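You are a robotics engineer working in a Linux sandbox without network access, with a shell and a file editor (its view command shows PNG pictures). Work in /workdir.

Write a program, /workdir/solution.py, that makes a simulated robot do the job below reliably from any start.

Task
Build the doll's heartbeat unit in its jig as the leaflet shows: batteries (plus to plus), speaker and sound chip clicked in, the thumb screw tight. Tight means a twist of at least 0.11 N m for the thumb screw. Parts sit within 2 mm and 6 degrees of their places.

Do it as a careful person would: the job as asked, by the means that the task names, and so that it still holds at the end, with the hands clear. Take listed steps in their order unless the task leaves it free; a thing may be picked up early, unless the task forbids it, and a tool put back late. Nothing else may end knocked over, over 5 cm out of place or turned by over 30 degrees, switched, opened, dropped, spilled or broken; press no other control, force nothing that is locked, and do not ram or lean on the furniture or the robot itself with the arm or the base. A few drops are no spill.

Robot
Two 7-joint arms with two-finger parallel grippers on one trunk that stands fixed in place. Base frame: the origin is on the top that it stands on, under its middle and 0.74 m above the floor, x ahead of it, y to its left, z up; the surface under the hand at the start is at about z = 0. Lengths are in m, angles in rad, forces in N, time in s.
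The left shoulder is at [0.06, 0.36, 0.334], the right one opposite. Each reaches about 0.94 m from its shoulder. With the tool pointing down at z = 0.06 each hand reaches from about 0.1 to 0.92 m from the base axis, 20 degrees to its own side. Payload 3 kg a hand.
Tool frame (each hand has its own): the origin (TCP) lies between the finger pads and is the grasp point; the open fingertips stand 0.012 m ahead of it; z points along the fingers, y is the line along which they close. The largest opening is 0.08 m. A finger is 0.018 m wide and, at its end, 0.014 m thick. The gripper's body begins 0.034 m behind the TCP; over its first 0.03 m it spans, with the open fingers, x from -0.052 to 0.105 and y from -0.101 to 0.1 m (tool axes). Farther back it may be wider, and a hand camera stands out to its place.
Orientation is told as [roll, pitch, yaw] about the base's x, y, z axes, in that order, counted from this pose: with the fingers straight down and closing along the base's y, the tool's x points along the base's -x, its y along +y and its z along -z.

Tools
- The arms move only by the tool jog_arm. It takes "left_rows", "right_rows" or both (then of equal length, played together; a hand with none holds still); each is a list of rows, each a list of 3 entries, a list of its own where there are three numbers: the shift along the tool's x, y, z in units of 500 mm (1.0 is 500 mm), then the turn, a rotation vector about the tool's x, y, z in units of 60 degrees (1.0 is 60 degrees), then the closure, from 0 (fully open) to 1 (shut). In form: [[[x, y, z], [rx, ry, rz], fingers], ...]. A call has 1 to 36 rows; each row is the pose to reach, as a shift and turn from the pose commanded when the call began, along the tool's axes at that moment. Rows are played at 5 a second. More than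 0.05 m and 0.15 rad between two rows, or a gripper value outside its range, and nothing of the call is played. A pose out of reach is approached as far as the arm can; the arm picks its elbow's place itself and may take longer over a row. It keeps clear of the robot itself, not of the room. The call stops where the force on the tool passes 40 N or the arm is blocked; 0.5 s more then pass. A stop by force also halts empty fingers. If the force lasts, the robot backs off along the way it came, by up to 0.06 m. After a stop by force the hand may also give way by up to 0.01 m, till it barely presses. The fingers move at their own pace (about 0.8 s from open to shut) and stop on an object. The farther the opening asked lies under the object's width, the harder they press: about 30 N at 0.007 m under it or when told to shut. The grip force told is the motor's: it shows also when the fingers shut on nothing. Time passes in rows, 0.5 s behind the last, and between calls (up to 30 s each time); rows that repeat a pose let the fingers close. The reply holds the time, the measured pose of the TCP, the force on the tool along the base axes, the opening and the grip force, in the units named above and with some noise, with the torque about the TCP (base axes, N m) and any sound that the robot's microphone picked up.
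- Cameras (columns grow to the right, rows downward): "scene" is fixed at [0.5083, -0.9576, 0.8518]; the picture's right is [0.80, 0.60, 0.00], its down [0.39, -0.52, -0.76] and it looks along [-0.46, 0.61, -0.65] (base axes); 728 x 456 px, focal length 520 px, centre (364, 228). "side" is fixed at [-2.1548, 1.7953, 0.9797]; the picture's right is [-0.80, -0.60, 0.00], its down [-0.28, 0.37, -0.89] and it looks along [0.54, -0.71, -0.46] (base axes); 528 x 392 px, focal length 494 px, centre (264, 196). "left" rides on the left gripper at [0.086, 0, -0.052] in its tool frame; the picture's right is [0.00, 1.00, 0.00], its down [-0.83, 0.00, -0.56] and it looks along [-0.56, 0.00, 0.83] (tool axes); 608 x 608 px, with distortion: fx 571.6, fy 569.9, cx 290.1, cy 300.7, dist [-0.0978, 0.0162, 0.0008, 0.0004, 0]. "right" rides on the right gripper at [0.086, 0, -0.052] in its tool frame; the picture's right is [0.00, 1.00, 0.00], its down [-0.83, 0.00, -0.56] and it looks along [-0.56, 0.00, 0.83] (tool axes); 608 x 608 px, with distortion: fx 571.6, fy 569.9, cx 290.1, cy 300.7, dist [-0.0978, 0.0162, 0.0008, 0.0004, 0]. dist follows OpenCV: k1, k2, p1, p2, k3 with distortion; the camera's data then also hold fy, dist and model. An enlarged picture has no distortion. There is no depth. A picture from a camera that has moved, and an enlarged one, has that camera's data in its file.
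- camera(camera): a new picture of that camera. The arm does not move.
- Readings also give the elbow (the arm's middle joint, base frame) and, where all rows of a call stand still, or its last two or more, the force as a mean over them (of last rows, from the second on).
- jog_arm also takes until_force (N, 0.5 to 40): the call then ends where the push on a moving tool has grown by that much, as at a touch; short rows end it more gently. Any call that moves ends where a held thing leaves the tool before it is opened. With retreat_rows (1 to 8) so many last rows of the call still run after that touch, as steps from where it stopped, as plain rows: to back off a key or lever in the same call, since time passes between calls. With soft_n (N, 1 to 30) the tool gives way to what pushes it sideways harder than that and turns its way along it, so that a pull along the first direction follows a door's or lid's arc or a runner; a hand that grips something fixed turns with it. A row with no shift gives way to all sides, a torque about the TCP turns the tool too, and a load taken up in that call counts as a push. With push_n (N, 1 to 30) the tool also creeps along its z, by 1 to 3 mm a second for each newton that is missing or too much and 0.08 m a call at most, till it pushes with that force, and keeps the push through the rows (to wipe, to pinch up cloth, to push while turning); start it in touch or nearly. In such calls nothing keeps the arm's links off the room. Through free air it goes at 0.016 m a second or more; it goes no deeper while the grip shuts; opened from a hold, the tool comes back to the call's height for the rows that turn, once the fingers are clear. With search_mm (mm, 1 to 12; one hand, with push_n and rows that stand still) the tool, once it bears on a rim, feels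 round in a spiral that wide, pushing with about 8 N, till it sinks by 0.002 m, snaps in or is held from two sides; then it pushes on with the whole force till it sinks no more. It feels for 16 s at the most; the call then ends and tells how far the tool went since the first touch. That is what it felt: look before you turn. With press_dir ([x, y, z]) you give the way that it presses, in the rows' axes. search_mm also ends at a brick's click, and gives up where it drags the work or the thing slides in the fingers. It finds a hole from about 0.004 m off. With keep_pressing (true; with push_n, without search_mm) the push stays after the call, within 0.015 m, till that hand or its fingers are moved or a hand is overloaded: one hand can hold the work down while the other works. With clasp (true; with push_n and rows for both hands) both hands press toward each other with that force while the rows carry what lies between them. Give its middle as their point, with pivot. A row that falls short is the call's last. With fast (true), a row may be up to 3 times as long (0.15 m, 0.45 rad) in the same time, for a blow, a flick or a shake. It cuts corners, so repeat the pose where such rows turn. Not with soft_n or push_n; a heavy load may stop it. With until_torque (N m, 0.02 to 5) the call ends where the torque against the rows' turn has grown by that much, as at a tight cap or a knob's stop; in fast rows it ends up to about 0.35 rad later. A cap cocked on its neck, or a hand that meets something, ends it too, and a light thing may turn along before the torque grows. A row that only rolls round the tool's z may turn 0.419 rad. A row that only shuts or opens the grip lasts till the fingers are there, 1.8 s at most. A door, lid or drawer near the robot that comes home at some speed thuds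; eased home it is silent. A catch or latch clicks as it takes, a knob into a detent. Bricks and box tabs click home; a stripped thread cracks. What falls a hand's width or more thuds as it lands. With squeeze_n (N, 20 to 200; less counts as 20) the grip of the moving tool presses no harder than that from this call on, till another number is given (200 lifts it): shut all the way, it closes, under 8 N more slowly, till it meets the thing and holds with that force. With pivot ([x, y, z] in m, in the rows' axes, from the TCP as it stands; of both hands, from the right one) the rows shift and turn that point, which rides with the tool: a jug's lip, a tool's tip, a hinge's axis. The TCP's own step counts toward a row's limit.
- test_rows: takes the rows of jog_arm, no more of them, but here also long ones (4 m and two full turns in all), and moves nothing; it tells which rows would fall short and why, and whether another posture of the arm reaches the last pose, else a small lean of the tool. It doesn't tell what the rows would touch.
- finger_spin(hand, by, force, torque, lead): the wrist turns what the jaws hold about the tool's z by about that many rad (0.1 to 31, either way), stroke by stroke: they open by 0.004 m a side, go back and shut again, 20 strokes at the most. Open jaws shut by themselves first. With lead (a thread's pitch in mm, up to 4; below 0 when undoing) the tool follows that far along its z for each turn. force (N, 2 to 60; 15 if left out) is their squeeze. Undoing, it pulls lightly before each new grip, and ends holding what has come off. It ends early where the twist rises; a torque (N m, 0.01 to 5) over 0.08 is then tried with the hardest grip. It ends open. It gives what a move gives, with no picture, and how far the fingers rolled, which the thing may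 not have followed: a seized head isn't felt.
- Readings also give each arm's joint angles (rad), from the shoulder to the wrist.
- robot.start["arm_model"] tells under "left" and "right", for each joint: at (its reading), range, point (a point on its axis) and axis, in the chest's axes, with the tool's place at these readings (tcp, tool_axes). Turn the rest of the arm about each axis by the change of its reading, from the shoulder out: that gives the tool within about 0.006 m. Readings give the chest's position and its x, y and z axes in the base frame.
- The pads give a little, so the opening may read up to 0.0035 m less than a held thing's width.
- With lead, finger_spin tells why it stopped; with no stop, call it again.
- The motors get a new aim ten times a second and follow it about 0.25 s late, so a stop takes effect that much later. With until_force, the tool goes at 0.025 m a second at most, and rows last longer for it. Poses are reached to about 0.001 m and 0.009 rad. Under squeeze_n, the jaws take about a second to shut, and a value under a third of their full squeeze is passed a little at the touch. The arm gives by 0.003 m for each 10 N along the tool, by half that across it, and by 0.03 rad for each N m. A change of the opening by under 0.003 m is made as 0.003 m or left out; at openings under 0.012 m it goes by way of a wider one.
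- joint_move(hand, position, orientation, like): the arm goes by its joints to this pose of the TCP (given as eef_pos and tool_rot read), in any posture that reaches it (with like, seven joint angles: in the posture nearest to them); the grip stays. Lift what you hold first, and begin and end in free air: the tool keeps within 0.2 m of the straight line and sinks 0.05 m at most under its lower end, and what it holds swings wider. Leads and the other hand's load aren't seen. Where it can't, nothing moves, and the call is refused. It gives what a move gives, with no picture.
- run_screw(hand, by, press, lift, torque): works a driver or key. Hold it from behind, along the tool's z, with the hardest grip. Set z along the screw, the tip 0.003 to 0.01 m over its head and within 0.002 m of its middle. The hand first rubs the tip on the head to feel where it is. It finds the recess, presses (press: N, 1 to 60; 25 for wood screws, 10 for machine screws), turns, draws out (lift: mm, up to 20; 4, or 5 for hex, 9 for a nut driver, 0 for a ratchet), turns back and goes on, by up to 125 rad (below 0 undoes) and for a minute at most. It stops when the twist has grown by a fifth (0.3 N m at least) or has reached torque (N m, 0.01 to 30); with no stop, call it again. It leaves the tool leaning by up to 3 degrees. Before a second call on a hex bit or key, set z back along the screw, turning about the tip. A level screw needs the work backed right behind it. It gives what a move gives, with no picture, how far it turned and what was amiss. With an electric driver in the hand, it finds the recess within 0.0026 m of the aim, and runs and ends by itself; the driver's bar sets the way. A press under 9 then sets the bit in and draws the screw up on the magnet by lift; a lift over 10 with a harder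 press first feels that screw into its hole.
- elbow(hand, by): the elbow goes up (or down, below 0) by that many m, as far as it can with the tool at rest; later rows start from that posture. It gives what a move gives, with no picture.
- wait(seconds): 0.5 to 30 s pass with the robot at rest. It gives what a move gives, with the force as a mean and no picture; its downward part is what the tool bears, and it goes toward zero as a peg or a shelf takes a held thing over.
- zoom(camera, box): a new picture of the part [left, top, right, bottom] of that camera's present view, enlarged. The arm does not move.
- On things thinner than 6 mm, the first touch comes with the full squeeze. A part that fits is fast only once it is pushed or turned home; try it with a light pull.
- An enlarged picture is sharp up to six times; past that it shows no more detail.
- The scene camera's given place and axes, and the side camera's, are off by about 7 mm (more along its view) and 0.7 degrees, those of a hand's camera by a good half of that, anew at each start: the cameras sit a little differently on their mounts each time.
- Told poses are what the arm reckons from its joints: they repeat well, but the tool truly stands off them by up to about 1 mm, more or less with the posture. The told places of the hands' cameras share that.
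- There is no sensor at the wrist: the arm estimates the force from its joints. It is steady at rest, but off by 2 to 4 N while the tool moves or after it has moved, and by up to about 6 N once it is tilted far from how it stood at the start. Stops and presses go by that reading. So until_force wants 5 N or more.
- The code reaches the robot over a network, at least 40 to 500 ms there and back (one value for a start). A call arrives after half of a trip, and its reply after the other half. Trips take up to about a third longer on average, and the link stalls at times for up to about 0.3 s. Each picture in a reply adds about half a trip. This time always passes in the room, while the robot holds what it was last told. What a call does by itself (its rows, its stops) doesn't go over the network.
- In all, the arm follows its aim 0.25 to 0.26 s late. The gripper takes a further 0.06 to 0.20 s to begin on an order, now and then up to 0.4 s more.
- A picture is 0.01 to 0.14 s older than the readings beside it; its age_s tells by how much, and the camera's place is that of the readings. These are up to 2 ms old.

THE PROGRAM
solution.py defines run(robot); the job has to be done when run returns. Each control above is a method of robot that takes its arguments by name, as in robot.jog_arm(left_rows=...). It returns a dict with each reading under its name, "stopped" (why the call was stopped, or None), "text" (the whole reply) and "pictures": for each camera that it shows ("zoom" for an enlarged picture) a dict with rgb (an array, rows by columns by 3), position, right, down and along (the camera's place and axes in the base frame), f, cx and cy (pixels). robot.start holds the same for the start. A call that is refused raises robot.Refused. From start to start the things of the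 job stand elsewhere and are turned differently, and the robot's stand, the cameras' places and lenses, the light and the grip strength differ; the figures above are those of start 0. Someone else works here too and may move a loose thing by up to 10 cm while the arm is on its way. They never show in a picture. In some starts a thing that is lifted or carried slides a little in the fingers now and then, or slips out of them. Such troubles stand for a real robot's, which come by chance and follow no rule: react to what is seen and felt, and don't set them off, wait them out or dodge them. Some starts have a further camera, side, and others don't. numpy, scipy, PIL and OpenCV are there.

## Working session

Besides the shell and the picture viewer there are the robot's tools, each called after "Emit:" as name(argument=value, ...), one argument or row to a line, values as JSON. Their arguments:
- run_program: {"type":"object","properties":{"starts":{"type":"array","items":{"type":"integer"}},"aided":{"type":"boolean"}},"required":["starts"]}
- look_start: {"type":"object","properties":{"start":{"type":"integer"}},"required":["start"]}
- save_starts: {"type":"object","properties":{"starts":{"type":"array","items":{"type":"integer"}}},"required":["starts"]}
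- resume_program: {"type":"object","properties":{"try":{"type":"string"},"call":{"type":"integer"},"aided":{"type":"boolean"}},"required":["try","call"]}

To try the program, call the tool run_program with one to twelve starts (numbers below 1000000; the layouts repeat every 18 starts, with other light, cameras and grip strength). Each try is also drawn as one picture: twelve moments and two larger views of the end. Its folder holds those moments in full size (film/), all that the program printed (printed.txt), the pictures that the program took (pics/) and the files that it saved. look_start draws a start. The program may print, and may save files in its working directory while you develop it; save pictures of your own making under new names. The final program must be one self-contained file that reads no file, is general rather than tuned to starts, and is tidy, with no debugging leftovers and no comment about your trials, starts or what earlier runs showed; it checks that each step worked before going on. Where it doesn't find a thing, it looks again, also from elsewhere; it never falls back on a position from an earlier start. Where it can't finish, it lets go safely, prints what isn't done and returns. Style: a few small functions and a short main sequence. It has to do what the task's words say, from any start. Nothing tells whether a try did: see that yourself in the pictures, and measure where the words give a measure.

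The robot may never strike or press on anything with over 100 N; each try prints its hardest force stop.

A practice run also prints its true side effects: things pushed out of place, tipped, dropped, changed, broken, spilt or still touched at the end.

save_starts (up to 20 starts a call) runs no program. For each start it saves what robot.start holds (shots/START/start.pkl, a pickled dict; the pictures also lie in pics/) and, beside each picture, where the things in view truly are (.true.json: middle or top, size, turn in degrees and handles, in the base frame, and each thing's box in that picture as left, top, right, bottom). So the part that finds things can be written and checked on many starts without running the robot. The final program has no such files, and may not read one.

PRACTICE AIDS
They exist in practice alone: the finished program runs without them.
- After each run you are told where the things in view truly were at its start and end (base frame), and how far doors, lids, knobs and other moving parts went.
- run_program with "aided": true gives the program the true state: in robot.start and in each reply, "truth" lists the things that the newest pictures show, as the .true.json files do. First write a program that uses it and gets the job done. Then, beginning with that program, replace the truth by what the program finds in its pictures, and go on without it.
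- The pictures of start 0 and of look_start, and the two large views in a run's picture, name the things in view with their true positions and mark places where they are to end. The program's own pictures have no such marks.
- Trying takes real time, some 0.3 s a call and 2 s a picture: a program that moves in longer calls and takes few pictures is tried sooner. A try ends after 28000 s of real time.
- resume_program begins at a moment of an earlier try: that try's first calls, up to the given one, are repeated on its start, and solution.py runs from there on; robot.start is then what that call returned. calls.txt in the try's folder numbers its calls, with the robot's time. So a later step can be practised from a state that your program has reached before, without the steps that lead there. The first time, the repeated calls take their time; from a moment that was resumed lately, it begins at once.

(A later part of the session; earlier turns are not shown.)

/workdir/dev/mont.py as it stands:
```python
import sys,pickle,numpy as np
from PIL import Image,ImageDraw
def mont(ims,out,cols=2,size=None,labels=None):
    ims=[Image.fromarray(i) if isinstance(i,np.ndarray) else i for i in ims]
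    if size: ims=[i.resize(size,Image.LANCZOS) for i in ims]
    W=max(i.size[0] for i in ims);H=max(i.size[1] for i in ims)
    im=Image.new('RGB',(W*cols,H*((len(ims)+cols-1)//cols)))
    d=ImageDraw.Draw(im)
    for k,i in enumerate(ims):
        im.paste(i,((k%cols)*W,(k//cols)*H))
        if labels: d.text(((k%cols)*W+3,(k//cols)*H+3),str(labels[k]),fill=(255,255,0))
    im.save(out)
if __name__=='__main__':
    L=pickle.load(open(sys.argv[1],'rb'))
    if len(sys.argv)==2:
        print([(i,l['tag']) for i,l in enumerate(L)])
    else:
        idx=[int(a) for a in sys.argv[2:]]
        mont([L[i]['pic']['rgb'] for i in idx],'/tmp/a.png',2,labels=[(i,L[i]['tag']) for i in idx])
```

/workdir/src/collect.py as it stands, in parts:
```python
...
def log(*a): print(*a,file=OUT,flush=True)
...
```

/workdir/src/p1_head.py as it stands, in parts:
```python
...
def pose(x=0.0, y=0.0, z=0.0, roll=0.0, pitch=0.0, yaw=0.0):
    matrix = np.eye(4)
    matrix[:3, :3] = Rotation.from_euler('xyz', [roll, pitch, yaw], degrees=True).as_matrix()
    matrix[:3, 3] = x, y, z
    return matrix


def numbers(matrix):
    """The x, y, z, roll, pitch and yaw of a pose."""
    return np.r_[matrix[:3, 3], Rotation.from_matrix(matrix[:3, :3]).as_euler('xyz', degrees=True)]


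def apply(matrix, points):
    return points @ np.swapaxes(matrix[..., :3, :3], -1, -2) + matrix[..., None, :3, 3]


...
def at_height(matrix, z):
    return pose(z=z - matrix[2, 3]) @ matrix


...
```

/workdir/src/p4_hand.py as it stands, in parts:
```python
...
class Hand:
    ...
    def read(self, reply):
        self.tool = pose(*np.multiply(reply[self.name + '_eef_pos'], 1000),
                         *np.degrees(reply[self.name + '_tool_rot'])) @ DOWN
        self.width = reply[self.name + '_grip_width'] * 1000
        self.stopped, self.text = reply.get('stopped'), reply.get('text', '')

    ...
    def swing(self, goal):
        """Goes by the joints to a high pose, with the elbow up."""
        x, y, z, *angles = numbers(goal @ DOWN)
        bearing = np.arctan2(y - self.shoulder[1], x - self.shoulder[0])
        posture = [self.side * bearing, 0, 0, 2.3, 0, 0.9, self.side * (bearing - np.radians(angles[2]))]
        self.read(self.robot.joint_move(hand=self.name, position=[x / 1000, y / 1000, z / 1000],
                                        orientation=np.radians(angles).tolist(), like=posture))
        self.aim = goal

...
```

View /tmp/a.png

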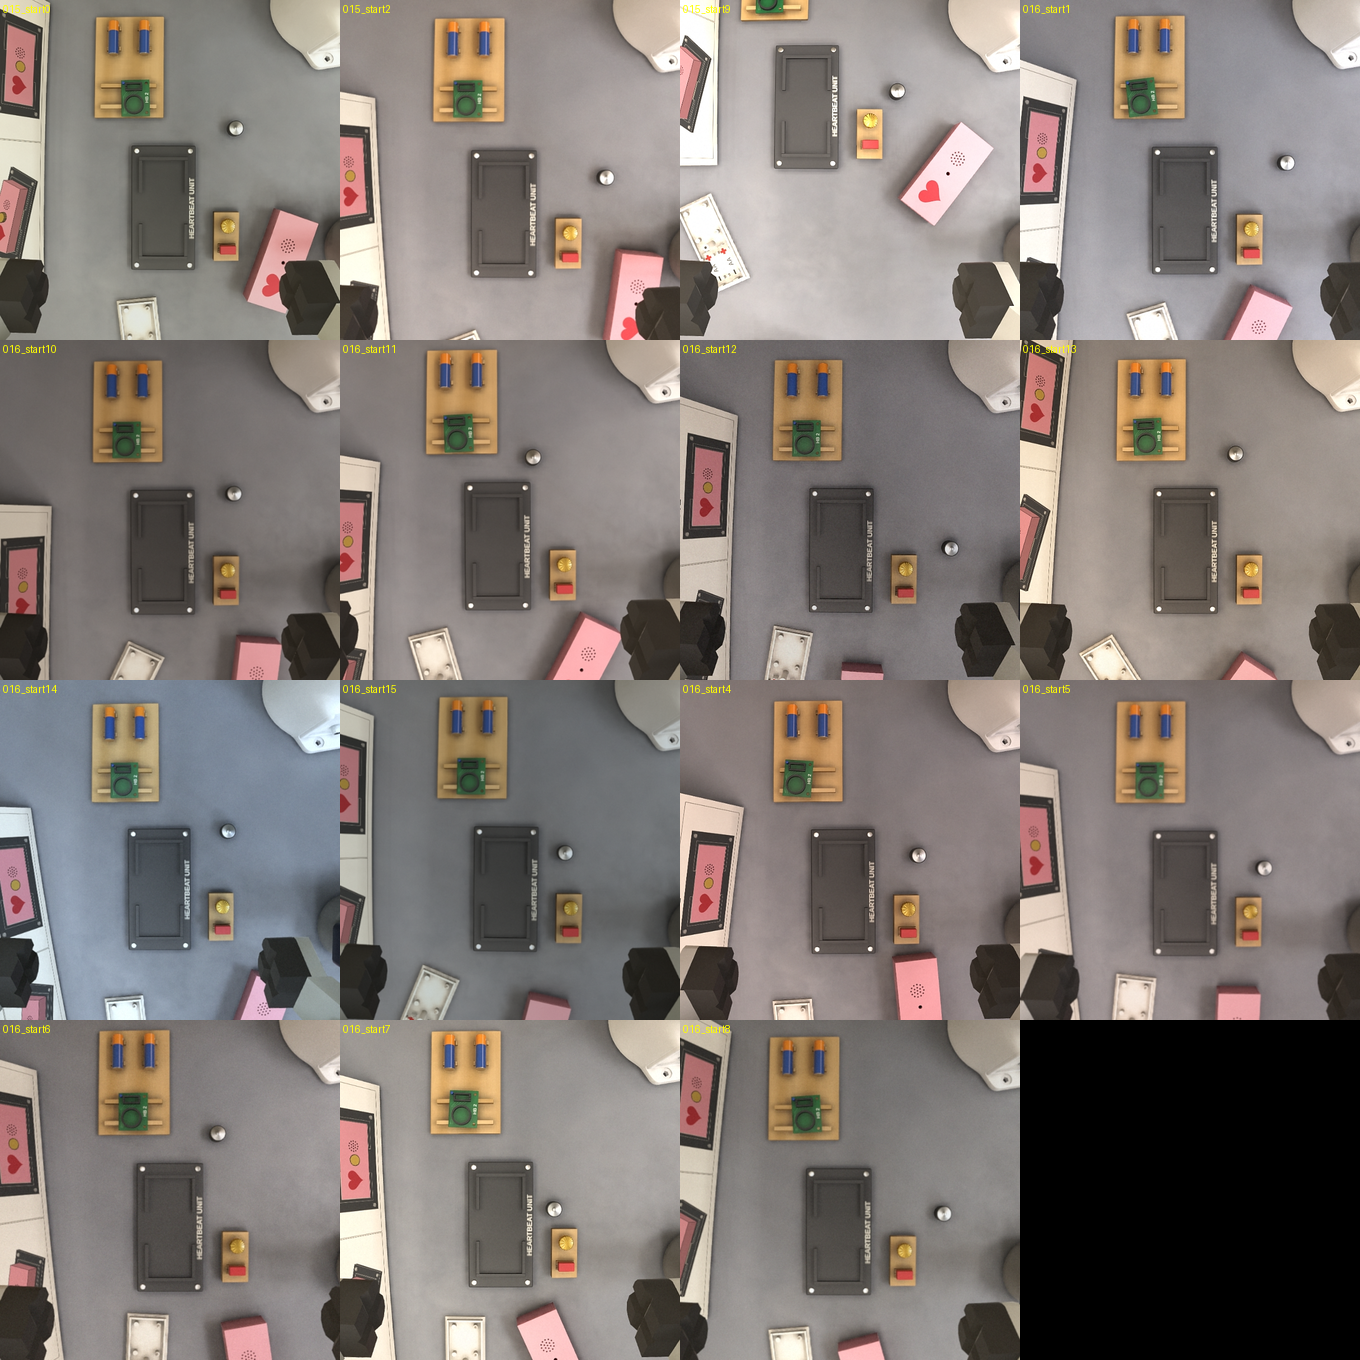

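```bash
cd /workdir/src
cat > p2_shapes.py <<'E'

# ---------------------------------------------------------------- shapes

class Shape:
    """What a thing looks like: points on its edges and spots of known colour.

    An edge row holds a point, the edge's direction, the normal of its face and how far that
    face may be turned toward the eye (little for the outline of a round side).
    A spot row holds a point, the normal of its face and the number of a colour.
    """

    def __init__(self, edges=(), spots=()):
        self.edges, self.spots = np.reshape(edges, (-1, 10)), np.reshape(spots, (-1, 7))

    def __add__(self, other):
        return Shape(np.r_[self.edges, other.edges], np.r_[self.spots, other.spots])

    def at(self, *args, **kwargs):
        return self.moved(pose(*args, **kwargs))

    def moved(self, matrix):
        e, s, turn = self.edges, self.spots, matrix[:3, :3].T
        return Shape(np.c_[apply(matrix, e[:, :3]), e[:, 3:6] @ turn, e[:, 6:9] @ turn, e[:, 9]],
                     np.c_[apply(matrix, s[:, :3]), s[:, 3:6] @ turn, s[:, 6]])


def join(shapes):
    return sum(shapes, Shape())


def line(a, b, normal=(0, 0, 1), facing=1.0):
    a, b = np.array(a, float), np.array(b, float)
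    shares = np.linspace(0.12, 0.88, int(np.clip(norm(b - a) / 2, 2, 14)))
    return Shape([[*(a + (b - a) * s), *(b - a) / norm(b - a), *normal, facing] for s in shares])


def spots(colour, xs, ys, z=0):
    return Shape(spots=[[x, y, z, 0, 0, 1, COLOURS.index(colour)] for x in xs for y in ys])


def rectangle(hx, hy, z=0, colour=None):
    corners = [(-hx, -hy, z), (hx, -hy, z), (hx, hy, z), (-hx, hy, z)]
    shape = join(line(corners[k - 1], corners[k]) for k in range(4))
    return shape + spots(colour, [-0.7 * hx, 0, 0.7 * hx], [-0.7 * hy, 0.7 * hy], z) if colour else shape


def box(hx, hy, bottom, top, colour):
    hz = (top - bottom) / 2
    faces = join((rectangle(hx, hy, hz, colour).at(roll=a) + rectangle(hx, hz, hy, colour).at(roll=a + 90)
                  + rectangle(hz, hy, hx, colour).at(pitch=a + 90)) for a in (0, 180))
    return faces.at(z=bottom + hz)


def around(shape, count):
    return join(shape.at(yaw=yaw) for yaw in np.arange(count) * 360 / count)


def circle(r, z=0, normal=(0, 0, 1)):
    return around(Shape([r, 0, z, 0, 1, 0, *normal, 1]), int(np.clip(3 * r, 12, 36)))


def cylinder(r, bottom, top, colour):
    rims = circle(r, top) + circle(r, bottom, (0, 0, -1)) + circle(r, top, (1, 0, 0)) + circle(r, bottom, (1, 0, 0))
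    outline = around(line((r, 0, bottom), (r, 0, top), (1, 0, 0), facing=0.1), 64)
    side = spots(colour, np.array([-0.3, 0, 0.3]) * (top - bottom), [0], r).at(z=(top + bottom) / 2, pitch=90)
    return rims + outline + around(side, 12)


def mirrored(shape):
    """The shape in all four quadrants."""
    return join(shape.moved(np.diag([sx, sy, 1, 1.0])) for sx, sy in product((1, -1), repeat=2))


COLOURS = ['dark', 'black', 'cream', 'pink', 'red', 'orange', 'gold', 'green', 'blue']

JIG_SHAPE = (rectangle(44.8, 89.8, 7.3) + spots('cream', [-39], range(-36, 37, 6), 8) + mirrored(
    circle(3.7, 9.6).at(38, 82) + spots('dark', [10, 24], [10, 35, 60, 80], 8)
    + line((0, 68.65, 11.7), (30, 68.65, 11.7)) + line((0, 73.25, 11.7), (34, 73.25, 11.7))
    + line((30, 23, 11.7), (30, 68, 11.7)) + line((34.6, 23, 11.7), (34.6, 73, 11.7))))

CASE_SHAPE = (rectangle(29.3, 67.9, 4) + rectangle(25.75, 64.3, 9.2) + rectangle(23.1, 61.65, 9.2)
              + circle(4.8, 28) + circle(1.95, 28) + spots('cream', [-24.4, 24.4], range(-60, 61, 20), 9.2)
              + join(spots('red', [x - 2.5, x, x + 2.5], [16.65], 4) + spots('red', [x], [14.15, 19.15], 4)
                     for x in (-10.25, 14.9)))

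LID_SHAPE = (box(29.4, 68, 0, 28, 'pink') + circle(2.37, 28) + spots('red', [-4, 4], [28, 34, 40], 28))

BOARD_SHAPE = (rectangle(20, 26, 1.6) + circle(1.9, 1.6).at(-15.5, 21) + circle(1.9, 1.6).at(-15.5, -21)
               + (circle(11.3, 7.3) + circle(13.8, 7.3) + around(spots('black', [12.5], [0], 7.3), 8)).at(2, 9.5)
               + (rectangle(11.85, 5.7, 5.6) + rectangle(9.3, 3.4, 5.6)).at(2, -15.4)
               + spots('green', [-18, 18], [-14, -7, 0, 14], 1.6) + spots('green', [-8, 12], [-24, 24.5], 1.6))

BATTERY_SHAPE = (cylinder(7, -25, 8, 'blue') + cylinder(7, 8, 24, 'orange')).at(z=7, roll=90)

SPEAKER_SHAPE = cylinder(11, 0, 14, 'black') + circle(9.7, 14)

CHIP_SHAPE = box(11, 6, 3.4, 15, 'red')

SCREW_SHAPE = cylinder(9.7, 6, 18, 'gold') + around(spots('gold', [3, 7], [0], 18), 6)


def fingers(width):
    """The edges of the fingers that the hand's camera sees, in the tool's frame."""
    return join(line((8.78, side * (width / 2 + 9.5), -6), (8.78, side * (width / 2 + 9.5), 8), (1, 0, 0))
                + line((8.1, side * width / 2, 10.3), (8.1, side * (width / 2 + 13), 10.3), (1, 0, 0))
                for side in (1, -1))

E
cat > p3_view.py <<'E'

# ---------------------------------------------------------------- seeing

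def camera_pose(picture):
    matrix = pose(*np.multiply(picture['position'], 1000))
    axes = np.transpose([picture['right'], picture['down'], picture['along']])
    matrix[:3, :3] = Rotation.from_matrix(axes).as_matrix()
    return matrix


def colour_maps(rgb, grey):
    """For each of COLOURS, where the picture has it; grey is the colour of the bench."""
    hue, sat, val = cv2.split(cv2.cvtColor(cv2.GaussianBlur(rgb, (0, 0), 0.7) / np.float32(grey), cv2.COLOR_RGB2HSV))
    red = abs((hue + 185) % 360 - 180) < 18
    maps = dict(dark=(val < 0.8) & (sat < 0.3), black=(val < 0.5) & (sat < 0.4), cream=(val > 1.05) & (sat < 0.3),
                pink=red & (sat > 0.15) & (sat < 0.55), red=red & (sat > 0.55),
                orange=(hue > 10) & (hue < 32) & (sat > 0.7), gold=(hue > 36) & (hue < 62) & (sat > 0.45),
                green=(hue > 100) & (hue < 175) & (sat > 0.4), blue=(hue > 200) & (hue < 250) & (sat > 0.4))
    return np.float32([maps[name] for name in COLOURS])


class View:
    """A picture of a hand's camera, freed of distortion, and where it was taken."""

    def __init__(self, picture, hand):
        self.hand, self.tool, self.width = hand, hand.tool, hand.width
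        self.focus = np.array([picture['f'], picture.get('fy', picture['f'])])
        self.centre = np.array([picture['cx'], picture['cy']]) - 0.5
        lens = np.array([[self.focus[0], 0, self.centre[0]], [0, self.focus[1], self.centre[1]], [0, 0, 1]])
        maps = cv2.initUndistortRectifyMap(lens, np.array(picture.get('dist', [0.0] * 5), float), None, lens,
                                           picture['rgb'].shape[1::-1], cv2.CV_32FC1)
        self.rgb = cv2.remap(picture['rgb'], *maps, cv2.INTER_CUBIC).astype(np.float32)
        if hand.grey is None:
            hand.grey = np.median(self.rgb.reshape(-1, 3), axis=0)
        self.colours = colour_maps(self.rgb, hand.grey)
        self.clear = np.pad(np.ones(np.subtract(self.rgb.shape[:2], 8), np.uint8), 4)
        for side in (1, -1):
            finger = [(x, side * (self.width / 2 + y), z) for x in (-10, 10) for y, z in
                      ((-0.5, 11), (14, 11), (-0.5, -25), (26, -25))]
            self.hide(apply(self.tool, np.array(finger)))

    @property
    def camera(self):
        return self.tool @ self.hand.mount

    def pixels(self, points):
        """Where points, given in the camera's frame, lie in the picture."""
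        return points[..., :2] / np.maximum(points[..., 2:], 1) * self.focus + self.centre

    def hide(self, corners):
        hull = cv2.convexHull(np.int32(self.pixels(apply(inv(self.camera), corners))))
        cv2.fillConvexPoly(self.clear, hull, 0)

    def on_level(self, pixels, z):
        """The points at height z that these pixels show."""
        camera = self.camera
        rays = np.c_[(pixels - self.centre) / self.focus, np.ones(len(pixels))] @ camera[:3, :3].T
        return camera[:3, 3] + rays * (z - camera[2, 3]) / rays[:, 2:]

    def index(self, pixels):
        u, v = np.moveaxis(np.rint(pixels).astype(int), -1, 0)
        return v.clip(0, len(self.clear) - 1), u.clip(0, self.clear.shape[1] - 1)

    def project(self, rows, normals, place):
        """Pixels of a shape's rows at one or many places before the camera, and how they face it."""
        points = apply(place, rows[:, :3])
        eye = inv(place)[..., None, :3, 3] - rows[:, :3]
        return points, (eye * normals).sum(-1) / norm(eye, axis=-1)

    def edge_pixels(self, edges, place):
        """Pixels and unit normals of edge points, and which of them face the camera."""
        points, facing = self.project(edges, edges[:, 6:9], place)
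        pixels = self.pixels(points)
        along = self.pixels(apply(place, edges[:, :3] + 0.1 * edges[:, 3:6])) - pixels
        across = along[..., ::-1] * [-1, 1] / (norm(along, axis=-1, keepdims=True) + 1e-9)
        return pixels, across, (facing > 0) & (facing <= edges[:, 9])

    def nearest_edges(self, pixels, across, reach):
        """Looks across each edge point for the picture's edge; gives its offset and strength."""
        smooth = cv2.GaussianBlur(np.sqrt(self.rgb + 4), (0, 0), max(0.8, reach / 5))
        steps = np.arange(-reach - 1, reach + 1.01, 0.25)
        samples = pixels[:, None] + across[:, None] * steps[:, None]
        profile = sum(cv2.remap(smooth, np.float32(samples + across[:, None, ::-1] * [shift, -shift]), None,
                                cv2.INTER_LINEAR) for shift in (-1.5, 0, 1.5)) / 3
        slope, steps = norm(profile[:, 8:] - profile[:, :-8], axis=2), steps[4:-4]
        best = (slope * np.exp(-0.5 * (steps / reach) ** 2)).argmax(1).clip(1, len(steps) - 2)
        before, peak, after = (slope[np.arange(len(best)), best + k] for k in (-1, 0, 1))
        offset = steps[best] + 0.125 * np.clip((before - after) / (before - 2 * peak + after - 1e-9), -2, 2)
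        return offset, np.where((peak > before) | (best > 1), peak, 0) * (best < len(steps) - 2)


def fit_edges(sights, slack, reaches):
    """Finds the numbers that bring shapes onto the edges in pictures.

    A sight is a view, a shape, and a function from the numbers to the shape's place before
    the camera. slack is how far each number is expected to stray from 0.
    Gives the numbers and the share of the edge points that were found again.
    """
    values = np.zeros(len(slack))
    for reach in reaches:
        matches, count = [], 0
        for view, shape, place in sights:
            pixels, across, shown = view.edge_pixels(shape.edges, place(values))
            if shape.spots.size:
                shown &= view.clear[view.index(pixels)] > 0
            if shown.any():
                offset, strength = view.nearest_edges(pixels[shown], across[shown], reach)
                found = np.flatnonzero(shown)[strength > 0.15]
                target = (pixels[found] * across[found]).sum(1) + offset[strength > 0.15]
                matches.append((view, place, shape.edges[found, :3], across[found], target))
                count += shown.sum()

        def misses(trial):
            return np.concatenate([(view.pixels(apply(place(trial), points)) * across).sum(1) - target
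                                   for view, place, points, across, target in matches] + [[]])

        for _ in range(3):
            miss = misses(values)
            weight = 1 / (1 + (miss / (reach / 4)) ** 2) * 60 / max(count, 60) / (reach / 4) ** 2
            slopes = np.transpose([(misses(values + 1e-3 * d) - miss) * 1e3 for d in np.diag(slack)])
            step = np.linalg.solve(slopes.T * weight @ slopes + np.eye(len(slack)),
                                   slopes.T @ (weight * miss) + values / slack)
            values = values - step * slack
    return values, (abs(misses(values)) < 1).sum() / max(count, 20)

E
cat > off.py <<'E'
import pickle,glob,sys,types,time
sys.path.insert(0,'/workdir/dev')
from mont import mont
import os
for f in ('p1_head','p2_shapes','p3_view','p3b_find'):
    if os.path.exists('/workdir/src/'+f+'.py'): exec(open('/workdir/src/'+f+'.py').read())
np.set_printoptions(precision=2,suppress=True,linewidth=200)
def load(f):
    L=pickle.load(open(f,'rb')); H={}
    for l in L:
        h=H.setdefault(l['hand'],types.SimpleNamespace(mount=l['mount'],grey=None,name=l['hand'],side=1 if l['hand']=='right' else -1))
        h.tool,h.width=l['tool'],l['w']; l['v']=View(l['pic'],h)
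    return L,H
def draw(v,shape,T,im=None,box=None,z=1):
    im=(v.rgb*(0.6+0.4*v.clear[...,None])).clip(0,255).astype(np.uint8) if im is None else im
    if z!=1: im=cv2.resize(im,None,fx=z,fy=z,interpolation=cv2.INTER_CUBIC)
    px,ac,sh=v.edge_pixels(shape.edges,inv(v.camera)@T)
    if sh.any():
        off,st=v.nearest_edges(px[sh],ac[sh],2)
        for p,o,s in zip(px[sh],off,st):
            if abs(p).max()<2000: cv2.circle(im,tuple(int(round(((a+.5)*z-.5)*16)) for a in p),16,(0,255,0) if abs(o)<1 and s>.15 else (255,0,255),-1,cv2.LINE_AA,4)
    return im
def crop(v,shape,T,size=300,m=15):
    px,ac,sh=v.edge_pixels(shape.edges,inv(v.camera)@T); lo,hi=px.min(0).clip(0,608),px.max(0).clip(0,608); c=(lo+hi)/2; r=(hi-lo).max()/2+m
    z=max(1,min(4,size/(2*r))); im=draw(v,shape,T,z=z)
    return cv2.resize(cv2.getRectSubPix(im,(int(2*r*z),)*2,tuple(map(float,c*z))),(size,size),interpolation=cv2.INTER_AREA)
FS=sorted(glob.glob('/workdir/runs/01[56]*/log.pkl'))
def truth(l,name):
    return [pose(t['centre'][0]*1e3,t['centre'][1]*1e3,t['foot_top_z'][0]*1e3,yaw=t['yaw']+90) for t in l['truth'] if name in t['name']]
E
cat > t1.py <<'E'
from off import *
def calibrate(h,views,J):
    m=h.mount
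    def cam(d): return m@pose(*d[6:])
    jig=[(v,JIG_SHAPE,lambda d,v=v: inv(v.tool@cam(d))@J@pose(*d[:6])) for v in views]
    fing=[(v,fingers(v.width),lambda d: inv(cam(d))) for v in views]
    sl=np.array([6,6,.7,.05,.05,1.5,4,4,4,.4,.4,.4])
    d,s=fit_edges(jig,sl,(30,20,12,8,5,3))
    m=cam(d); J=J@pose(*d[:6])
    d2,s2=fit_edges(jig+fing,sl,(8,5,3,2,2))
    h.mount=cam(d2); return J@pose(*d2[:6]),d,d2,s,s2
out={};ims=[]
for f in FS:
    L,H=load(f); J0=pose(340,-210) if 'start9' in f else pose(290,-60)
    for n,h in H.items():
        vs=[l['v'] for l in L if l['hand']==n and l['tag']=='cal']; t=time.time(); m0=h.mount
        J,d,d2,s,s2=calibrate(h,vs,J0)
        print(f[18:-8],n[0],(numbers(J)-numbers(J0))[[0,1,2,5]],numbers(inv(m0)@h.mount),'d2',d2[6:9],'%.2f %.2f %.1fs'%(s,s2,time.time()-t))
        out[f,n]=(h.mount,J)
        if len(ims)<4: ims.append(draw(vs[2],fingers(vs[2].width),vs[2].tool,draw(vs[2],JIG_SHAPE,J)))
pickle.dump(out,open('cal.pkl','wb')); mont(ims,'/tmp/a.png',2)
E
python3 t1.py
```

```text
start0 r [ 0.2   0.08  0.14 -0.05] [ 0.24 -0.05 -3.47 -0.33 -0.31 -0.16] d2 [ 0.57 -0.13 -0.18] 0.88 0.92 0.5s
start0 l [-0.3   0.17 -0.25 -0.13] [ 2.89  0.33 10.91  0.14 -0.27 -0.28] d2 [-0.31 -0.52  0.41] 0.86 0.90 0.4s
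start2 r [-0.    0.62 -0.02  0.57] [-1.62 -1.51  4.79  0.    0.65  0.47] d2 [-0.64 -0.49 -0.04] 0.36 0.48 0.3s
start2 l [ 0.29 -0.21 -0.01  0.1 ] [ 3.35  3.48  1.34 -0.01  0.04 -0.2 ] d2 [-0.24 -0.38 -0.07] 0.86 0.89 0.3s
start9 r [-0.41 -0.09 -0.25 -0.08] [ 2.94  1.3  -1.51  0.43 -0.21 -0.13] d2 [ 0.71 -0.14  0.16] 0.87 0.91 0.4s
start9 l [ 0.71  0.34 -0.19  0.05] [ 1.96 -1.02 -2.   -0.24 -0.45 -0.36] d2 [ 1.1  -0.54  0.12] 0.61 0.64 0.4s
start1 r [ 0.52  0.9  -0.04 -0.22] [-2.32  2.63  2.76 -0.11  0.28  0.25] d2 [-1.31 -0.85  0.12] 0.50 0.54 0.3s
start1 l [-0.1  -0.02 -0.33  0.04] [-0.64  4.08 -0.19 -0.24 -0.02  0.13] d2 [ 0.1  -0.57  0.15] 0.87 0.89 0.4s
start10 r [ 0.16  0.25  0.07 -0.12] [-2.64 -0.11  0.54 -0.16  0.61  0.56] d2 [-1.2  -0.41 -0.11] 0.63 0.60 0.4s
start10 l [-0.21 -0.26 -0.25  0.13] [ 3.32  1.36  0.74  0.67 -0.15  0.15] d2 [ 0.2  -0.22  0.16] 0.85 0.87 0.4s
start11 r [-0.29 -0.04 -0.3  -0.07] [ 3.48  3.98 10.03 -0.39  0.5   0.21] d2 [ 0.91 -0.67  3.53] 0.51 0.92 0.4s
start11 l [ 0.35 -0.41  0.26  0.07] [ 1.39  2.52  7.79 -0.17  0.27 -0.11] d2 [-0.24 -0.38 -0.14] 0.84 0.88 0.3s
start12 r [ 0.96 -0.05 -0.08 -0.32] [ 0.81 -0.38 -3.77  0.01 -0.14 -0.1 ] d2 [ 0.93 -1.5  -0.56] 0.59 0.88 0.3s
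start12 l [-0.17  0.55  0.27  0.05] [-1.08 -0.22  1.42  0.24  0.45  0.15] d2 [-0.41  0.2  -0.21] 0.42 0.48 0.4s
start13 r [ 0.67 -0.08  0.13 -0.18] [-2.45  0.45 -0.31  0.12 -0.29 -0.04] d2 [ 0.64 -0.14 -0.16] 0.87 0.92 0.4s
start13 l [-0.32 -0.27 -0.15  0.28] [-4.09  0.94 -0.08  0.32  0.01  0.01] d2 [ 0.   -0.15  0.06] 0.86 0.87 0.4s
start14 r [ 2.76 -0.18  0.1   0.2 ] [-1.81 -3.5  -0.05 -0.98  0.07 -0.01] d2 [-0.12 -0.74 -0.24] 0.45 0.53 0.4s
start14 l [1.67 0.03 0.63 0.24] [-0.15 -3.25  2.3  -1.19 -0.31 -0.32] d2 [ 0.04 -0.91 -0.65] 0.40 0.50 0.3s
start15 r [-0.16  0.11 -0.07 -0.09] [ 0.48 -1.51 -0.72 -0.58 -0.71 -0.45] d2 [ 0.25 -0.39  0.04] 0.83 0.87 0.3s
start15 l [-0.63  0.09 -0.11 -0.32] [-4.15  0.54  0.48  0.63  0.3   0.22] d2 [-0.36  0.39  0.1 ] 0.39 0.45 0.3s
start4 r [-0.09 -0.16 -0.27 -0.11] [-4.69 -1.15 -3.05  0.14  0.37  0.29] d2 [-0.97 -1.48 -0.33] 0.61 0.93 0.4s
start4 l [-0.07  0.12 -0.17 -0.11] [ 1.96 -1.71  2.76  0.26  0.32  0.13] d2 [-0.4  -0.46  0.19] 0.87 0.85 0.4s
start5 r [ 1.13  0.38 -0.76  1.05] [-6.35 -3.51  2.17 -0.55  0.32  0.15] d2 [-0.91 -1.58  0.92] 0.40 0.50 0.3s
start5 l [-0.07 -0.1   0.22  0.16] [ 2.39 -2.39  4.02 -0.01 -0.06  0.08] d2 [-0.25 -0.12 -0.07] 0.88 0.89 0.3s
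start6 r [ 0.75 -0.1  -0.    0.29] [-4.98  5.37  7.16  0.93 -0.42 -0.18] d2 [0.22 1.21 0.32] 0.45 0.57 0.3s
start6 l [ 0.05 -0.14  0.03 -0.05] [ 1.9  -1.39 -6.58  0.11 -0.02  0.01] d2 [ 0.   -0.29 -0.22] 0.80 0.90 0.3s
start7 r [ 0.59  0.26  0.31 -0.08] [-1.23  0.82  1.94 -0.81  0.18  0.06] d2 [-0.3  -0.39 -0.24] 0.87 0.91 0.4s
start7 l [ 0.07 -0.59 -0.05 -0.04] [-0.83  2.02 14.12 -0.36  0.46 -0.03] d2 [-1.45 -0.49  2.37] 0.47 0.84 0.4s
start8 r [-0.09  0.28  0.    0.  ] [ 1.52 -1.75  7.84 -0.49  0.59  0.42] d2 [-0.54 -0.36  0.34] 0.55 0.63 0.4s
start8 l [-0.72  0.09 -0.25  0.15] [ 2.42 -0.73  8.37 -0.01  0.31  0.12] d2 [ 0.14 -0.56  0.37] 0.86 0.91 0.4s
```

View /tmp/a.png

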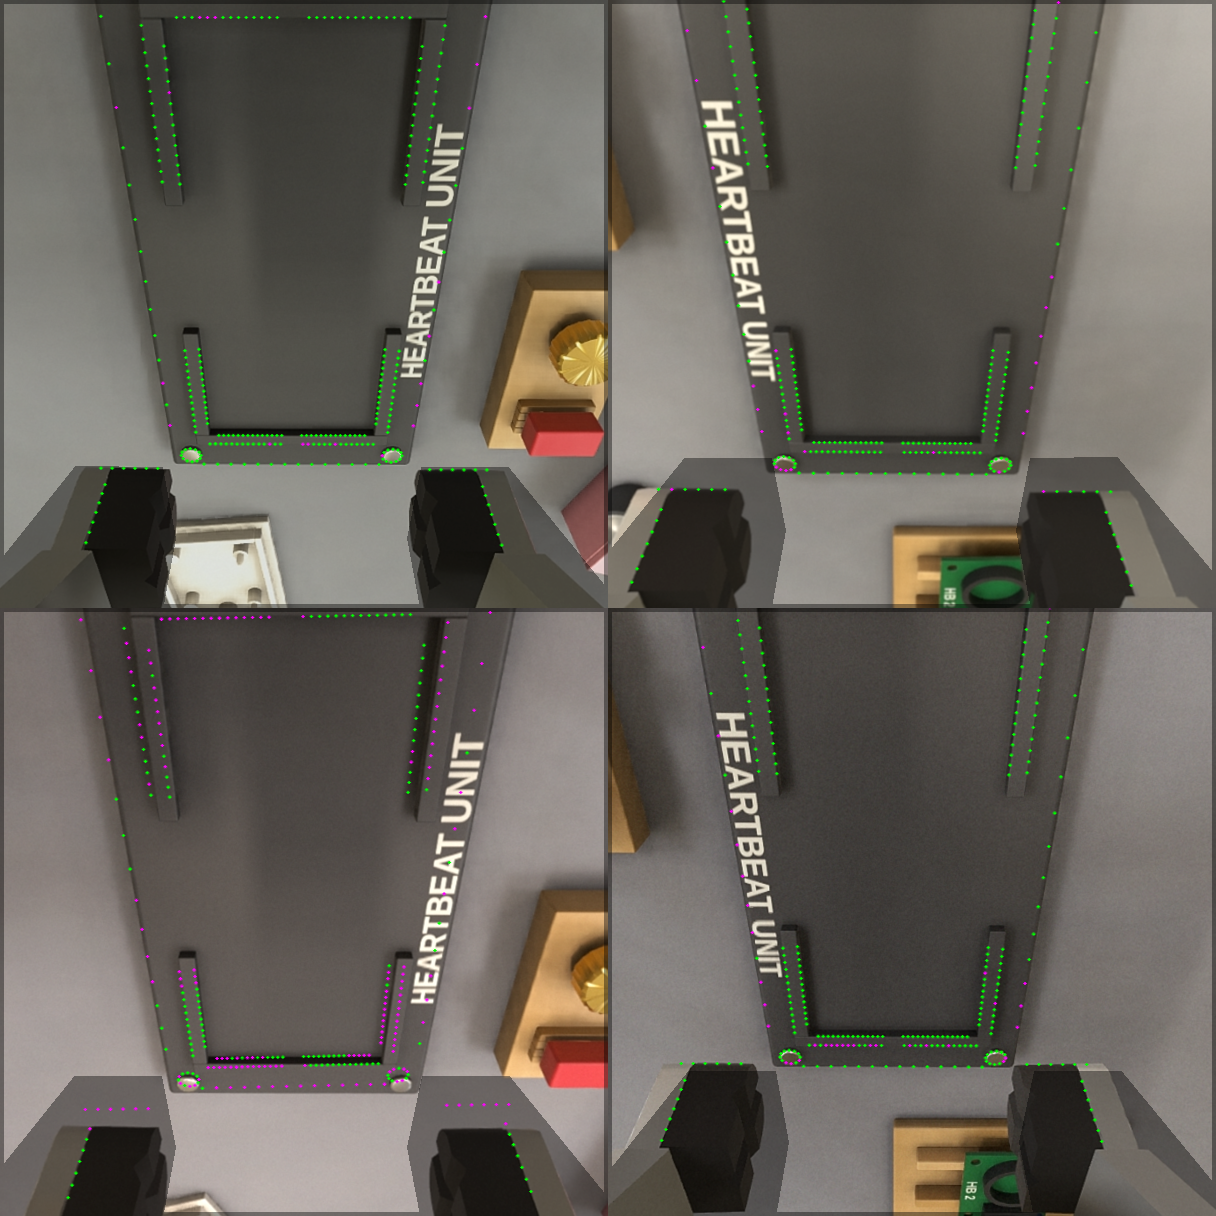

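```bash
cd /workdir/src; python3 - <<'E'
s=open('t1.py').read()
s=s.replace("d,s=fit_edges(jig,sl,(30,20,12,8,5,3))","d,s=fit_edges([(v,rectangle(44.8,89.8,7.3),p) for v,_,p in jig],sl,(40,30,20,12,8,5))")
s=s.replace("(8,5,3,2,2)","(8,5,4,3,2,2)").replace("4,4,4,.4,.4,.4","4,4,6,.5,.5,.5")
open('t1.py','w').write(s)
E
python3 t1.py
```

```text
start0 r [ 0.2   0.08  0.11 -0.03] [ 0.2  -0.01 -3.46 -0.31 -0.3  -0.18] d2 [ 1.79 -2.26 -1.45] 0.45 0.92 0.4s
start0 l [ 3.92 -4.34 -0.08 -0.65] [ 1.74  4.5   2.44  0.96  0.   -0.11] d2 [-0.13  2.51  1.75] 0.35 0.42 0.3s
start2 r [ 2.21  0.94  0.06 -0.48] [-0.94  1.8  -1.11  0.22  0.15  0.04] d2 [-2.    2.44  1.12] 0.31 0.48 0.4s
start2 l [ 2.45 -2.74 -0.02 -0.42] [-1.16  6.    0.54  0.27  0.31  0.16] d2 [-0.02  2.07  2.22] 0.45 0.56 0.3s
start9 r [-0.41 -0.1  -0.25 -0.07] [ 2.92  1.29 -1.51  0.42 -0.2  -0.14] d2 [ 1.82 -0.82 -1.8 ] 0.42 0.90 0.3s
start9 l [ 0.2   0.71 -0.13  0.09] [-0.7  -3.91 -4.24 -0.06  0.36 -0.04] d2 [-1.13 -2.31 -0.47] 0.46 0.83 0.3s
start1 r [ 4.82  3.92 -0.18  0.19] [-0.02  0.3   2.41 -0.65 -0.81  0.12] d2 [ 0.9  -0.68  1.54] 0.29 0.50 0.4s
start1 l [ 1.89 -2.52 -1.44 -0.02] [-5.16  4.46  2.2  -0.46  0.52  0.36] d2 [-0.14 -0.    4.56] 0.40 0.70 0.4s
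start10 r [ 0.18 -0.21  0.03 -0.03] [-0.26 -3.26 -1.81  0.03 -0.15  0.14] d2 [ 2.26 -2.31 -0.5 ] 0.39 0.83 0.5s
start10 l [ 1.89 -2.84 -0.31 -0.11] [-1.41  4.17  0.1   1.04  0.22  0.35] d2 [-0.02  2.81  2.19] 0.45 0.57 0.4s
start11 r [ 1.74 -0.44  0.02 -0.26] [ 1.38  3.18  0.64  0.05  0.1  -0.01] d2 [ 0.95 -0.73  2.05] 0.32 0.53 0.4s
start11 l [ 4.9  -1.1  -0.06  0.31] [ 0.06  2.96  0.24  0.36 -0.01  0.04] d2 [ 1.08 -0.13  1.59] 0.18 0.48 0.4s
start12 r [ 0.96 -0.06 -0.09 -0.32] [ 0.82 -0.38 -3.76  0.01 -0.15 -0.1 ] d2 [ 1.14 -2.73 -1.95] 0.49 0.89 0.4s
start12 l [ 2.36 -2.42  0.16 -0.2 ] [  1.65   4.02 -10.87  -0.26   0.67   0.45] d2 [0.18 0.91 3.67] 0.47 0.67 0.4s
start13 r [ 0.67 -0.08  0.09 -0.18] [-2.48  0.49 -0.28  0.14 -0.28 -0.03] d2 [ 2.33 -1.49 -1.09] 0.43 0.91 0.4s
start13 l [-0.32 -0.28 -0.25  0.29] [-4.17  1.1   0.01  0.39  0.04  0.02] d2 [ 0.06 -1.7  -1.85] 0.52 0.87 0.4s
start14 r [-0.09 -2.32  0.35  0.01] [ 4.35  2.9  -9.56  0.81  0.21  0.08] d2 [ 0.45 -0.09 -0.03] 0.57 0.55 0.4s
start14 l [ 2.09 -2.54 -0.89 -0.34] [ 1.21  1.88 -9.29 -0.1   0.3   0.55] d2 [1.76 0.61 4.28] 0.42 0.69 0.4s
start15 r [-0.16  0.11 -0.07 -0.1 ] [ 0.48 -1.5  -0.72 -0.58 -0.71 -0.44] d2 [ 3.11 -1.78 -0.31] 0.48 0.87 0.4s
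start15 l [ 1.77 -2.76 -1.42 -0.13] [ -0.66   2.98 -10.62  -0.22   0.32   0.16] d2 [0.43 1.59 2.28] 0.38 0.66 0.4s
start4 r [-0.09 -0.16 -0.27 -0.11] [-4.69 -1.14 -3.05  0.14  0.37  0.29] d2 [-0.49 -2.1  -1.84] 0.51 0.93 0.4s
start4 l [ 1.94 -2.47  0.33 -0.36] [-2.3   1.84  1.57  0.78  0.51  0.39] d2 [-0.3   1.71  1.96] 0.39 0.58 0.3s
start5 r [2.04 2.01 0.04 0.24] [-1.    0.5   0.33  0.71 -0.63 -0.39] d2 [-0.56  1.88  2.18] 0.38 0.61 0.3s
start5 l [ 1.97 -2.58  0.23  0.09] [-2.07  1.86  2.2   0.84  0.09  0.19] d2 [0.37 0.55 1.79] 0.36 0.54 0.3s
start6 r [-0.68  1.9  -0.15  0.91] [ 2.87  0.45 -4.55  0.02 -0.87 -0.65] d2 [ 1.31  1.31 -0.41] 0.34 0.43 0.3s
start6 l [ 2.44 -2.65 -0.32 -0.25] [-2.71  2.17 -8.46  0.76  0.12  0.21] d2 [0.12 2.56 1.43] 0.47 0.52 0.3s
start7 r [ 0.59  0.26  0.27 -0.08] [-1.21  0.87  1.96 -0.78  0.17  0.06] d2 [-0.09 -3.07 -1.09] 0.39 0.91 0.3s
start7 l [ 0.31 -2.78 -0.35 -0.77] [-5.4   1.03 -2.03  0.18  0.49  0.47] d2 [-0.97  1.15 -0.59] 0.42 0.36 0.3s
start8 r [-0.08 -0.05 -0.2  -0.06] [ 3.26 -3.56  6.33 -0.1   0.02  0.02] d2 [ 1.98 -2.2   0.34] 0.43 0.89 0.3s
start8 l [ 1.08 -2.34  0.08 -0.09] [-1.8   4.17  4.95  1.05  0.23  0.24] d2 [0.12 1.99 0.58] 0.35 0.51 0.4s
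```

```bash
cd /workdir/src; python3 - <<'E'
s=open('p1_head.py').read()
s=s.replace('''def numbers(matrix):''','''def poses(rows):
    """One pose for each row of x, y, z, roll, pitch and yaw."""
    matrices = np.tile(np.eye(4), (len(rows), 1, 1))
    matrices[:, :3, :3] = Rotation.from_euler('xyz', rows[:, 3:], degrees=True).as_matrix()
    matrices[:, :3, 3] = rows[:, :3]
    return matrices


def numbers(matrix):''')
open('p1_head.py','w').write(s)
s=open('p3_view.py').read()
a=s.index("        self.clear = np.pad"); b=s.index("    @property\n    def camera")
s=s[:a]+'''        self.light = np.sqrt(np.maximum(self.rgb, 0) + 4)
        smooth = cv2.GaussianBlur(self.light, (0, 0), 1)
        slope = np.gradient(smooth, axis=1) + 1j * np.gradient(smooth, axis=0)
        self.grain = (slope ** 2).sum(2) / ((abs(slope) ** 2).sum(2) + 0.1)
        self.clear = np.pad(np.ones(np.subtract(self.rgb.shape[:2], 8), np.uint8), 4)

    def hide_fingers(self):
        for side in (1, -1):
            finger = [(x, side * (self.width / 2 + y), z) for x in (-10, 10) for y, z in
                      ((-0.5, 11), (14, 11), (-0.5, -25), (26, -25))]
            self.hide(apply(self.tool, np.array(finger)))

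'''+s[b:]
s=s.replace("cv2.GaussianBlur(np.sqrt(self.rgb + 4), (0, 0), max","cv2.GaussianBlur(self.light, (0, 0), max")
s=s.replace('''            if shape.spots.size:
                shown &= view.clear[view.index(pixels)] > 0
''','''            shown &= view.clear[view.index(pixels)] > 0
''')
s=s.replace('''    def nearest_edges(''','''    def likeness(self, shape, places, blur):
        """How well the picture shows the shape at each of many places before the camera, 0 to 1."""
        grain = cv2.GaussianBlur(np.float32(np.dstack([self.grain.real, self.grain.imag])), (0, 0), blur)
        pixels, across, shown = self.edge_pixels(shape.edges, places)
        at = self.index(pixels)
        doubled = np.stack([across[..., 0] ** 2 - across[..., 1] ** 2, 2 * across.prod(-1)], -1)
        agree = np.tanh((grain[at] * doubled).sum(-1) * (1 + blur))
        score = (np.where(self.clear[at], agree, 0.3) * shown).sum(1) / np.maximum(shown.sum(1), 1)
        points, facing = self.project(shape.spots, shape.spots[:, 3:6], places)
        at, shown = self.index(self.pixels(points)), facing > 0.25
        agree = np.where(self.clear[at], self.colours[(shape.spots[:, 6].astype(int), *at)], 0.3)
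        return (score + (agree * shown).sum(1) / np.maximum(shown.sum(1), 1)) / 2

    def nearest_edges(''')
s+='''
def search(view, shape, guesses, spread):
    """Climbs from many guesses of a shape's pose to the one that the picture bears out best."""
    random, eye = np.random.default_rng(0), inv(view.camera)
    places = eye @ guesses
    blur = max(spread[:3]) * view.focus[0] / np.median(places[:, 2, 3]) / 2
    some = places[::len(places) // 40 + 1]
    edges = shape.edges[view.edge_pixels(shape.edges, some)[2].any(0)]
    shape = Shape(edges[::len(edges) // 200 + 1], shape.spots)
    for scale in (1, 0.6, 0.35, 0.2, 0.12):
        if len(places) < 500:
            jitter = poses(random.normal(size=(1000, 6)) * spread * scale)
            places = np.r_[places, places[np.arange(1000) % len(places)] @ jitter]
        scores = np.concatenate([view.likeness(shape, chunk, max(blur * scale, 1))
                                 for chunk in np.array_split(places, len(places) // 3000 + 1)])
        places = places[np.argsort(-scores)[:40]]
    return view.camera @ places[0], view.likeness(shape, places[:1], 1)[0]

'''
open('p3_view.py','w').write(s)
s=open('p2_shapes.py').read()
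a=s.index("def fingers(")
s=s[:a]+'''def fingers(width):
    """What the hand's camera sees of the fingers, in the tool's frame."""
    pad = (line((8.78, 9.5, -6), (8.78, 9.5, 8), (1, 0, 0)) + line((8.1, 0, 10.3), (8.1, 13, 10.3), (1, 0, 0))
           + spots('black', [-8.5, -3, 3], [2, 8], 8.8).at(pitch=90)).at(y=width / 2)
    return pad + pad.moved(np.diag([1, -1, 1, 1.0]))

'''
open('p2_shapes.py','w').write(s)
E
cat > t1.py <<'E'
from off import *
import copy
def calibrate(h,views,J):
    v=views[-1]; m0=h.mount
    T,s0=search(v,fingers(v.width),v.tool[None],np.array([5,3,4,0,0,0]))
    m=h.mount=inv(T)@v.camera
    J,s1=search(v,JIG_SHAPE,J[None],np.array([5,5,1,0,0,1]))
    def cam(d): return m@pose(*d[6:])
    fing=[(copy.deepcopy(v),fingers(v.width),lambda d: inv(cam(d))) for v in views]
    for v in views: v.hide_fingers()
    jig=[(v,JIG_SHAPE,lambda d,v=v: inv(v.tool@cam(d))@J@pose(*d[:6])) for v in views]
    J=at_height(J,0)
    sl=np.array([3,3,.7,.05,.05,1,2,2,2,.5,.5,.5])
    d2,s2=fit_edges(jig+fing,sl,(8,6,4,3,2,2))
    h.mount=cam(d2); return J@pose(*d2[:6]),s0,s1,d2,s2
out={};ims=[]
for f in FS:
    L,H=load(f); J0=pose(340,-210) if 'start9' in f else pose(290,-60)
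    for n,h in H.items():
        vs=[l['v'] for l in L if l['hand']==n and l['tag']=='cal']; t=time.time(); m0=h.mount
        J,s0,s1,d2,s2=calibrate(h,vs,J0@pose(4,-5,yaw=.7))
        print(f[18:-8],n[0],(numbers(J)-numbers(J0))[[0,1,2,5]],numbers(inv(m0)@h.mount),'d2',d2[6:9],'%.2f %.2f %.2f %.1fs'%(s0,s1,s2,time.time()-t))
        out[f,n]=(h.mount,J)
        if len(ims)<4 and s2<.8: ims.append(draw(vs[2],fingers(vs[2].width),vs[2].tool,draw(vs[2],JIG_SHAPE,J)))
pickle.dump(out,open('cal.pkl','wb')); ims and mont(ims,'/tmp/a.png',2)
E
python3 t1.py
```

```text
start0 r [ 0.2   0.08  0.14 -0.02] [ 0.18 -0.03 -3.47 -0.32 -0.29 -0.19] d2 [ 0.35 -0.56  0.04] 0.97 0.69 0.92 0.5s
start0 l [-0.29  0.17 -0.28 -0.03] [ 2.72  0.3  10.93  0.14 -0.2  -0.37] d2 [-0.07  0.29  0.25] 0.45 0.56 0.90 0.4s
start2 r [-0.06  0.47 -0.15 -0.23] [-1.26 -3.59  8.49 -0.12 -0.05 -0.19] d2 [-0.32 -0.14  0.48] 0.95 0.74 0.87 0.5s
start2 l [ 0.29 -0.21 -0.    0.11] [ 3.34  3.48  1.33 -0.01  0.05 -0.2 ] d2 [-0.19 -0.02  0.39] 0.46 0.53 0.89 0.5s
start9 r [-0.41 -0.09 -0.21 -0.08] [ 2.96  1.25 -1.53  0.4  -0.22 -0.12] d2 [ 0.31  0.68 -0.07] 0.97 0.67 0.90 0.5s
start9 l [ 0.19  0.7  -0.11  0.07] [-0.65 -3.95 -4.25 -0.08  0.34 -0.03] d2 [-0.43 -0.47  0.13] 0.73 0.72 0.82 0.5s
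start1 r [-0.55  0.93 -0.07  0.03] [-3.33  3.73  7.95  0.37 -0.02  0.02] d2 [ 0.06  0.53 -0.2 ] 0.97 0.71 0.93 0.4s
start1 l [-0.11 -0.03 -0.31  0.05] [-0.69  4.06 -0.22 -0.25 -0.01  0.12] d2 [ 0.12 -0.25  1.1 ] 0.46 0.56 0.89 0.5s
start10 r [ 0.19 -0.2   0.06 -0.01] [-0.28 -3.3  -1.82  0.01 -0.14  0.12] d2 [0.22 0.02 0.05] 0.97 0.73 0.84 0.5s
start10 l [-0.23 -0.26 -0.09  0.15] [ 3.18  1.17  0.62  0.58 -0.11  0.16] d2 [0.29 1.22 0.47] 0.46 0.65 0.88 0.5s
start11 r [-0.29 -0.04 -0.31 -0.1 ] [ 3.53  3.98 10.04 -0.39  0.48  0.24] d2 [-0.47 -0.63  0.1 ] 0.97 0.70 0.92 0.5s
start11 l [-8.93  5.93 -0.12  0.03] [-4.2  -2.49 -9.36 -0.05 -0.03 -0.06] d2 [0.54 0.1  2.66] 0.39 0.57 0.41 0.5s
start12 r [ 0.96 -0.04 -0.04 -0.32] [ 0.81 -0.44 -3.78 -0.02 -0.14 -0.1 ] d2 [ 0.15 -0.08 -0.04] 0.97 0.70 0.88 0.5s
start12 l [ 0.25  0.15 -0.22 -0.  ] [  6.29   2.12 -11.71  -0.25   0.14   0.17] d2 [-0.24 -0.25  0.9 ] 0.61 0.71 0.84 0.4s
start13 r [ 0.67 -0.07  0.17 -0.11] [-2.57  0.46 -0.34  0.11 -0.25 -0.09] d2 [0.28 0.24 0.1 ] 0.97 0.74 0.91 0.4s
start13 l [-0.32 -0.28 -0.1   0.31] [-4.1   0.88 -0.12  0.29  0.02 -0.02] d2 [0.01 0.8  0.86] 0.52 0.66 0.87 0.4s
start14 r [-0.18 -0.21 -0.21 -0.08] [  4.98   0.21 -15.25   0.23  -0.     0.15] d2 [ 0.    0.49 -0.13] 0.97 0.73 0.89 0.4s
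start14 l [ 0.12 -0.09 -0.18  0.15] [  5.73   1.39 -11.37   0.19  -0.18  -0.11] d2 [0.17 0.39 0.37] 0.65 0.74 0.89 0.4s
start15 r [-1.08 -1.8   0.22  0.21] [-0.71 -0.84 -1.11 -0.13  0.02 -0.45] d2 [-0.27 -0.23  0.58] 0.94 0.73 0.52 0.5s
start15 l [-0.21 -0.31 -0.32 -0.06] [  4.09   2.77 -12.89   0.06  -0.29  -0.06] d2 [0.38 0.06 0.28] 0.66 0.69 0.91 0.5s
start4 r [-0.1  -6.67 -0.03 -0.11] [-4.69 -1.38 -3.03  0.01  0.36  0.29] d2 [-0.35 -0.03 -0.24] 0.95 0.63 0.63 0.5s
start4 l [-0.06  0.12 -0.08 -0.12] [ 1.9  -1.83  2.7   0.21  0.33  0.14] d2 [-0.4   0.51  0.7 ] 0.53 0.64 0.86 0.4s
start5 r [-0.13 -5.47  0.16  0.09] [-6.06 -3.17  0.15  0.06  0.31 -0.11] d2 [-0.65  0.18  0.26] 0.98 0.61 0.63 0.4s
start5 l [-0.07 -0.11  0.23  0.16] [ 2.39 -2.39  4.02 -0.01 -0.07  0.08] d2 [ 0.23 -0.01  0.53] 0.50 0.66 0.89 0.5s
start6 r [-0.02 -0.06  0.06  0.09] [-6.77  2.36 11.83 -0.17 -0.51 -0.01] d2 [ 0.64 -0.31  0.53] 0.96 0.70 0.90 0.4s
start6 l [ 0.05 -0.14  0.08 -0.  ] [ 1.81 -1.42 -6.62  0.09  0.01 -0.03] d2 [ 0.24 -0.16  0.07] 0.75 0.72 0.89 0.4s
start7 r [ 0.56 -4.24  0.38 -0.07] [-1.26  0.83  1.97 -0.81  0.2   0.05] d2 [-0.3  -1.22  0.73] 0.97 0.69 0.72 0.4s
start7 l [ 0.06 -0.59 -0.06 -0.04] [-0.83  2.02 14.14 -0.37  0.46 -0.03] d2 [-0.76 -0.5   0.74] 0.47 0.46 0.86 0.4s
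start8 r [-0.   -1.86 -0.17 -0.13] [ 3.52 -3.64  6.32 -0.14 -0.13  0.06] d2 [ 0.22 -0.19  0.05] 0.98 0.59 0.65 0.4s
start8 l [-0.72  0.09 -0.29  0.06] [ 2.56 -0.75  8.4  -0.01  0.25  0.19] d2 [-0.17  0.21  0.89] 0.46 0.60 0.91 0.5s
```

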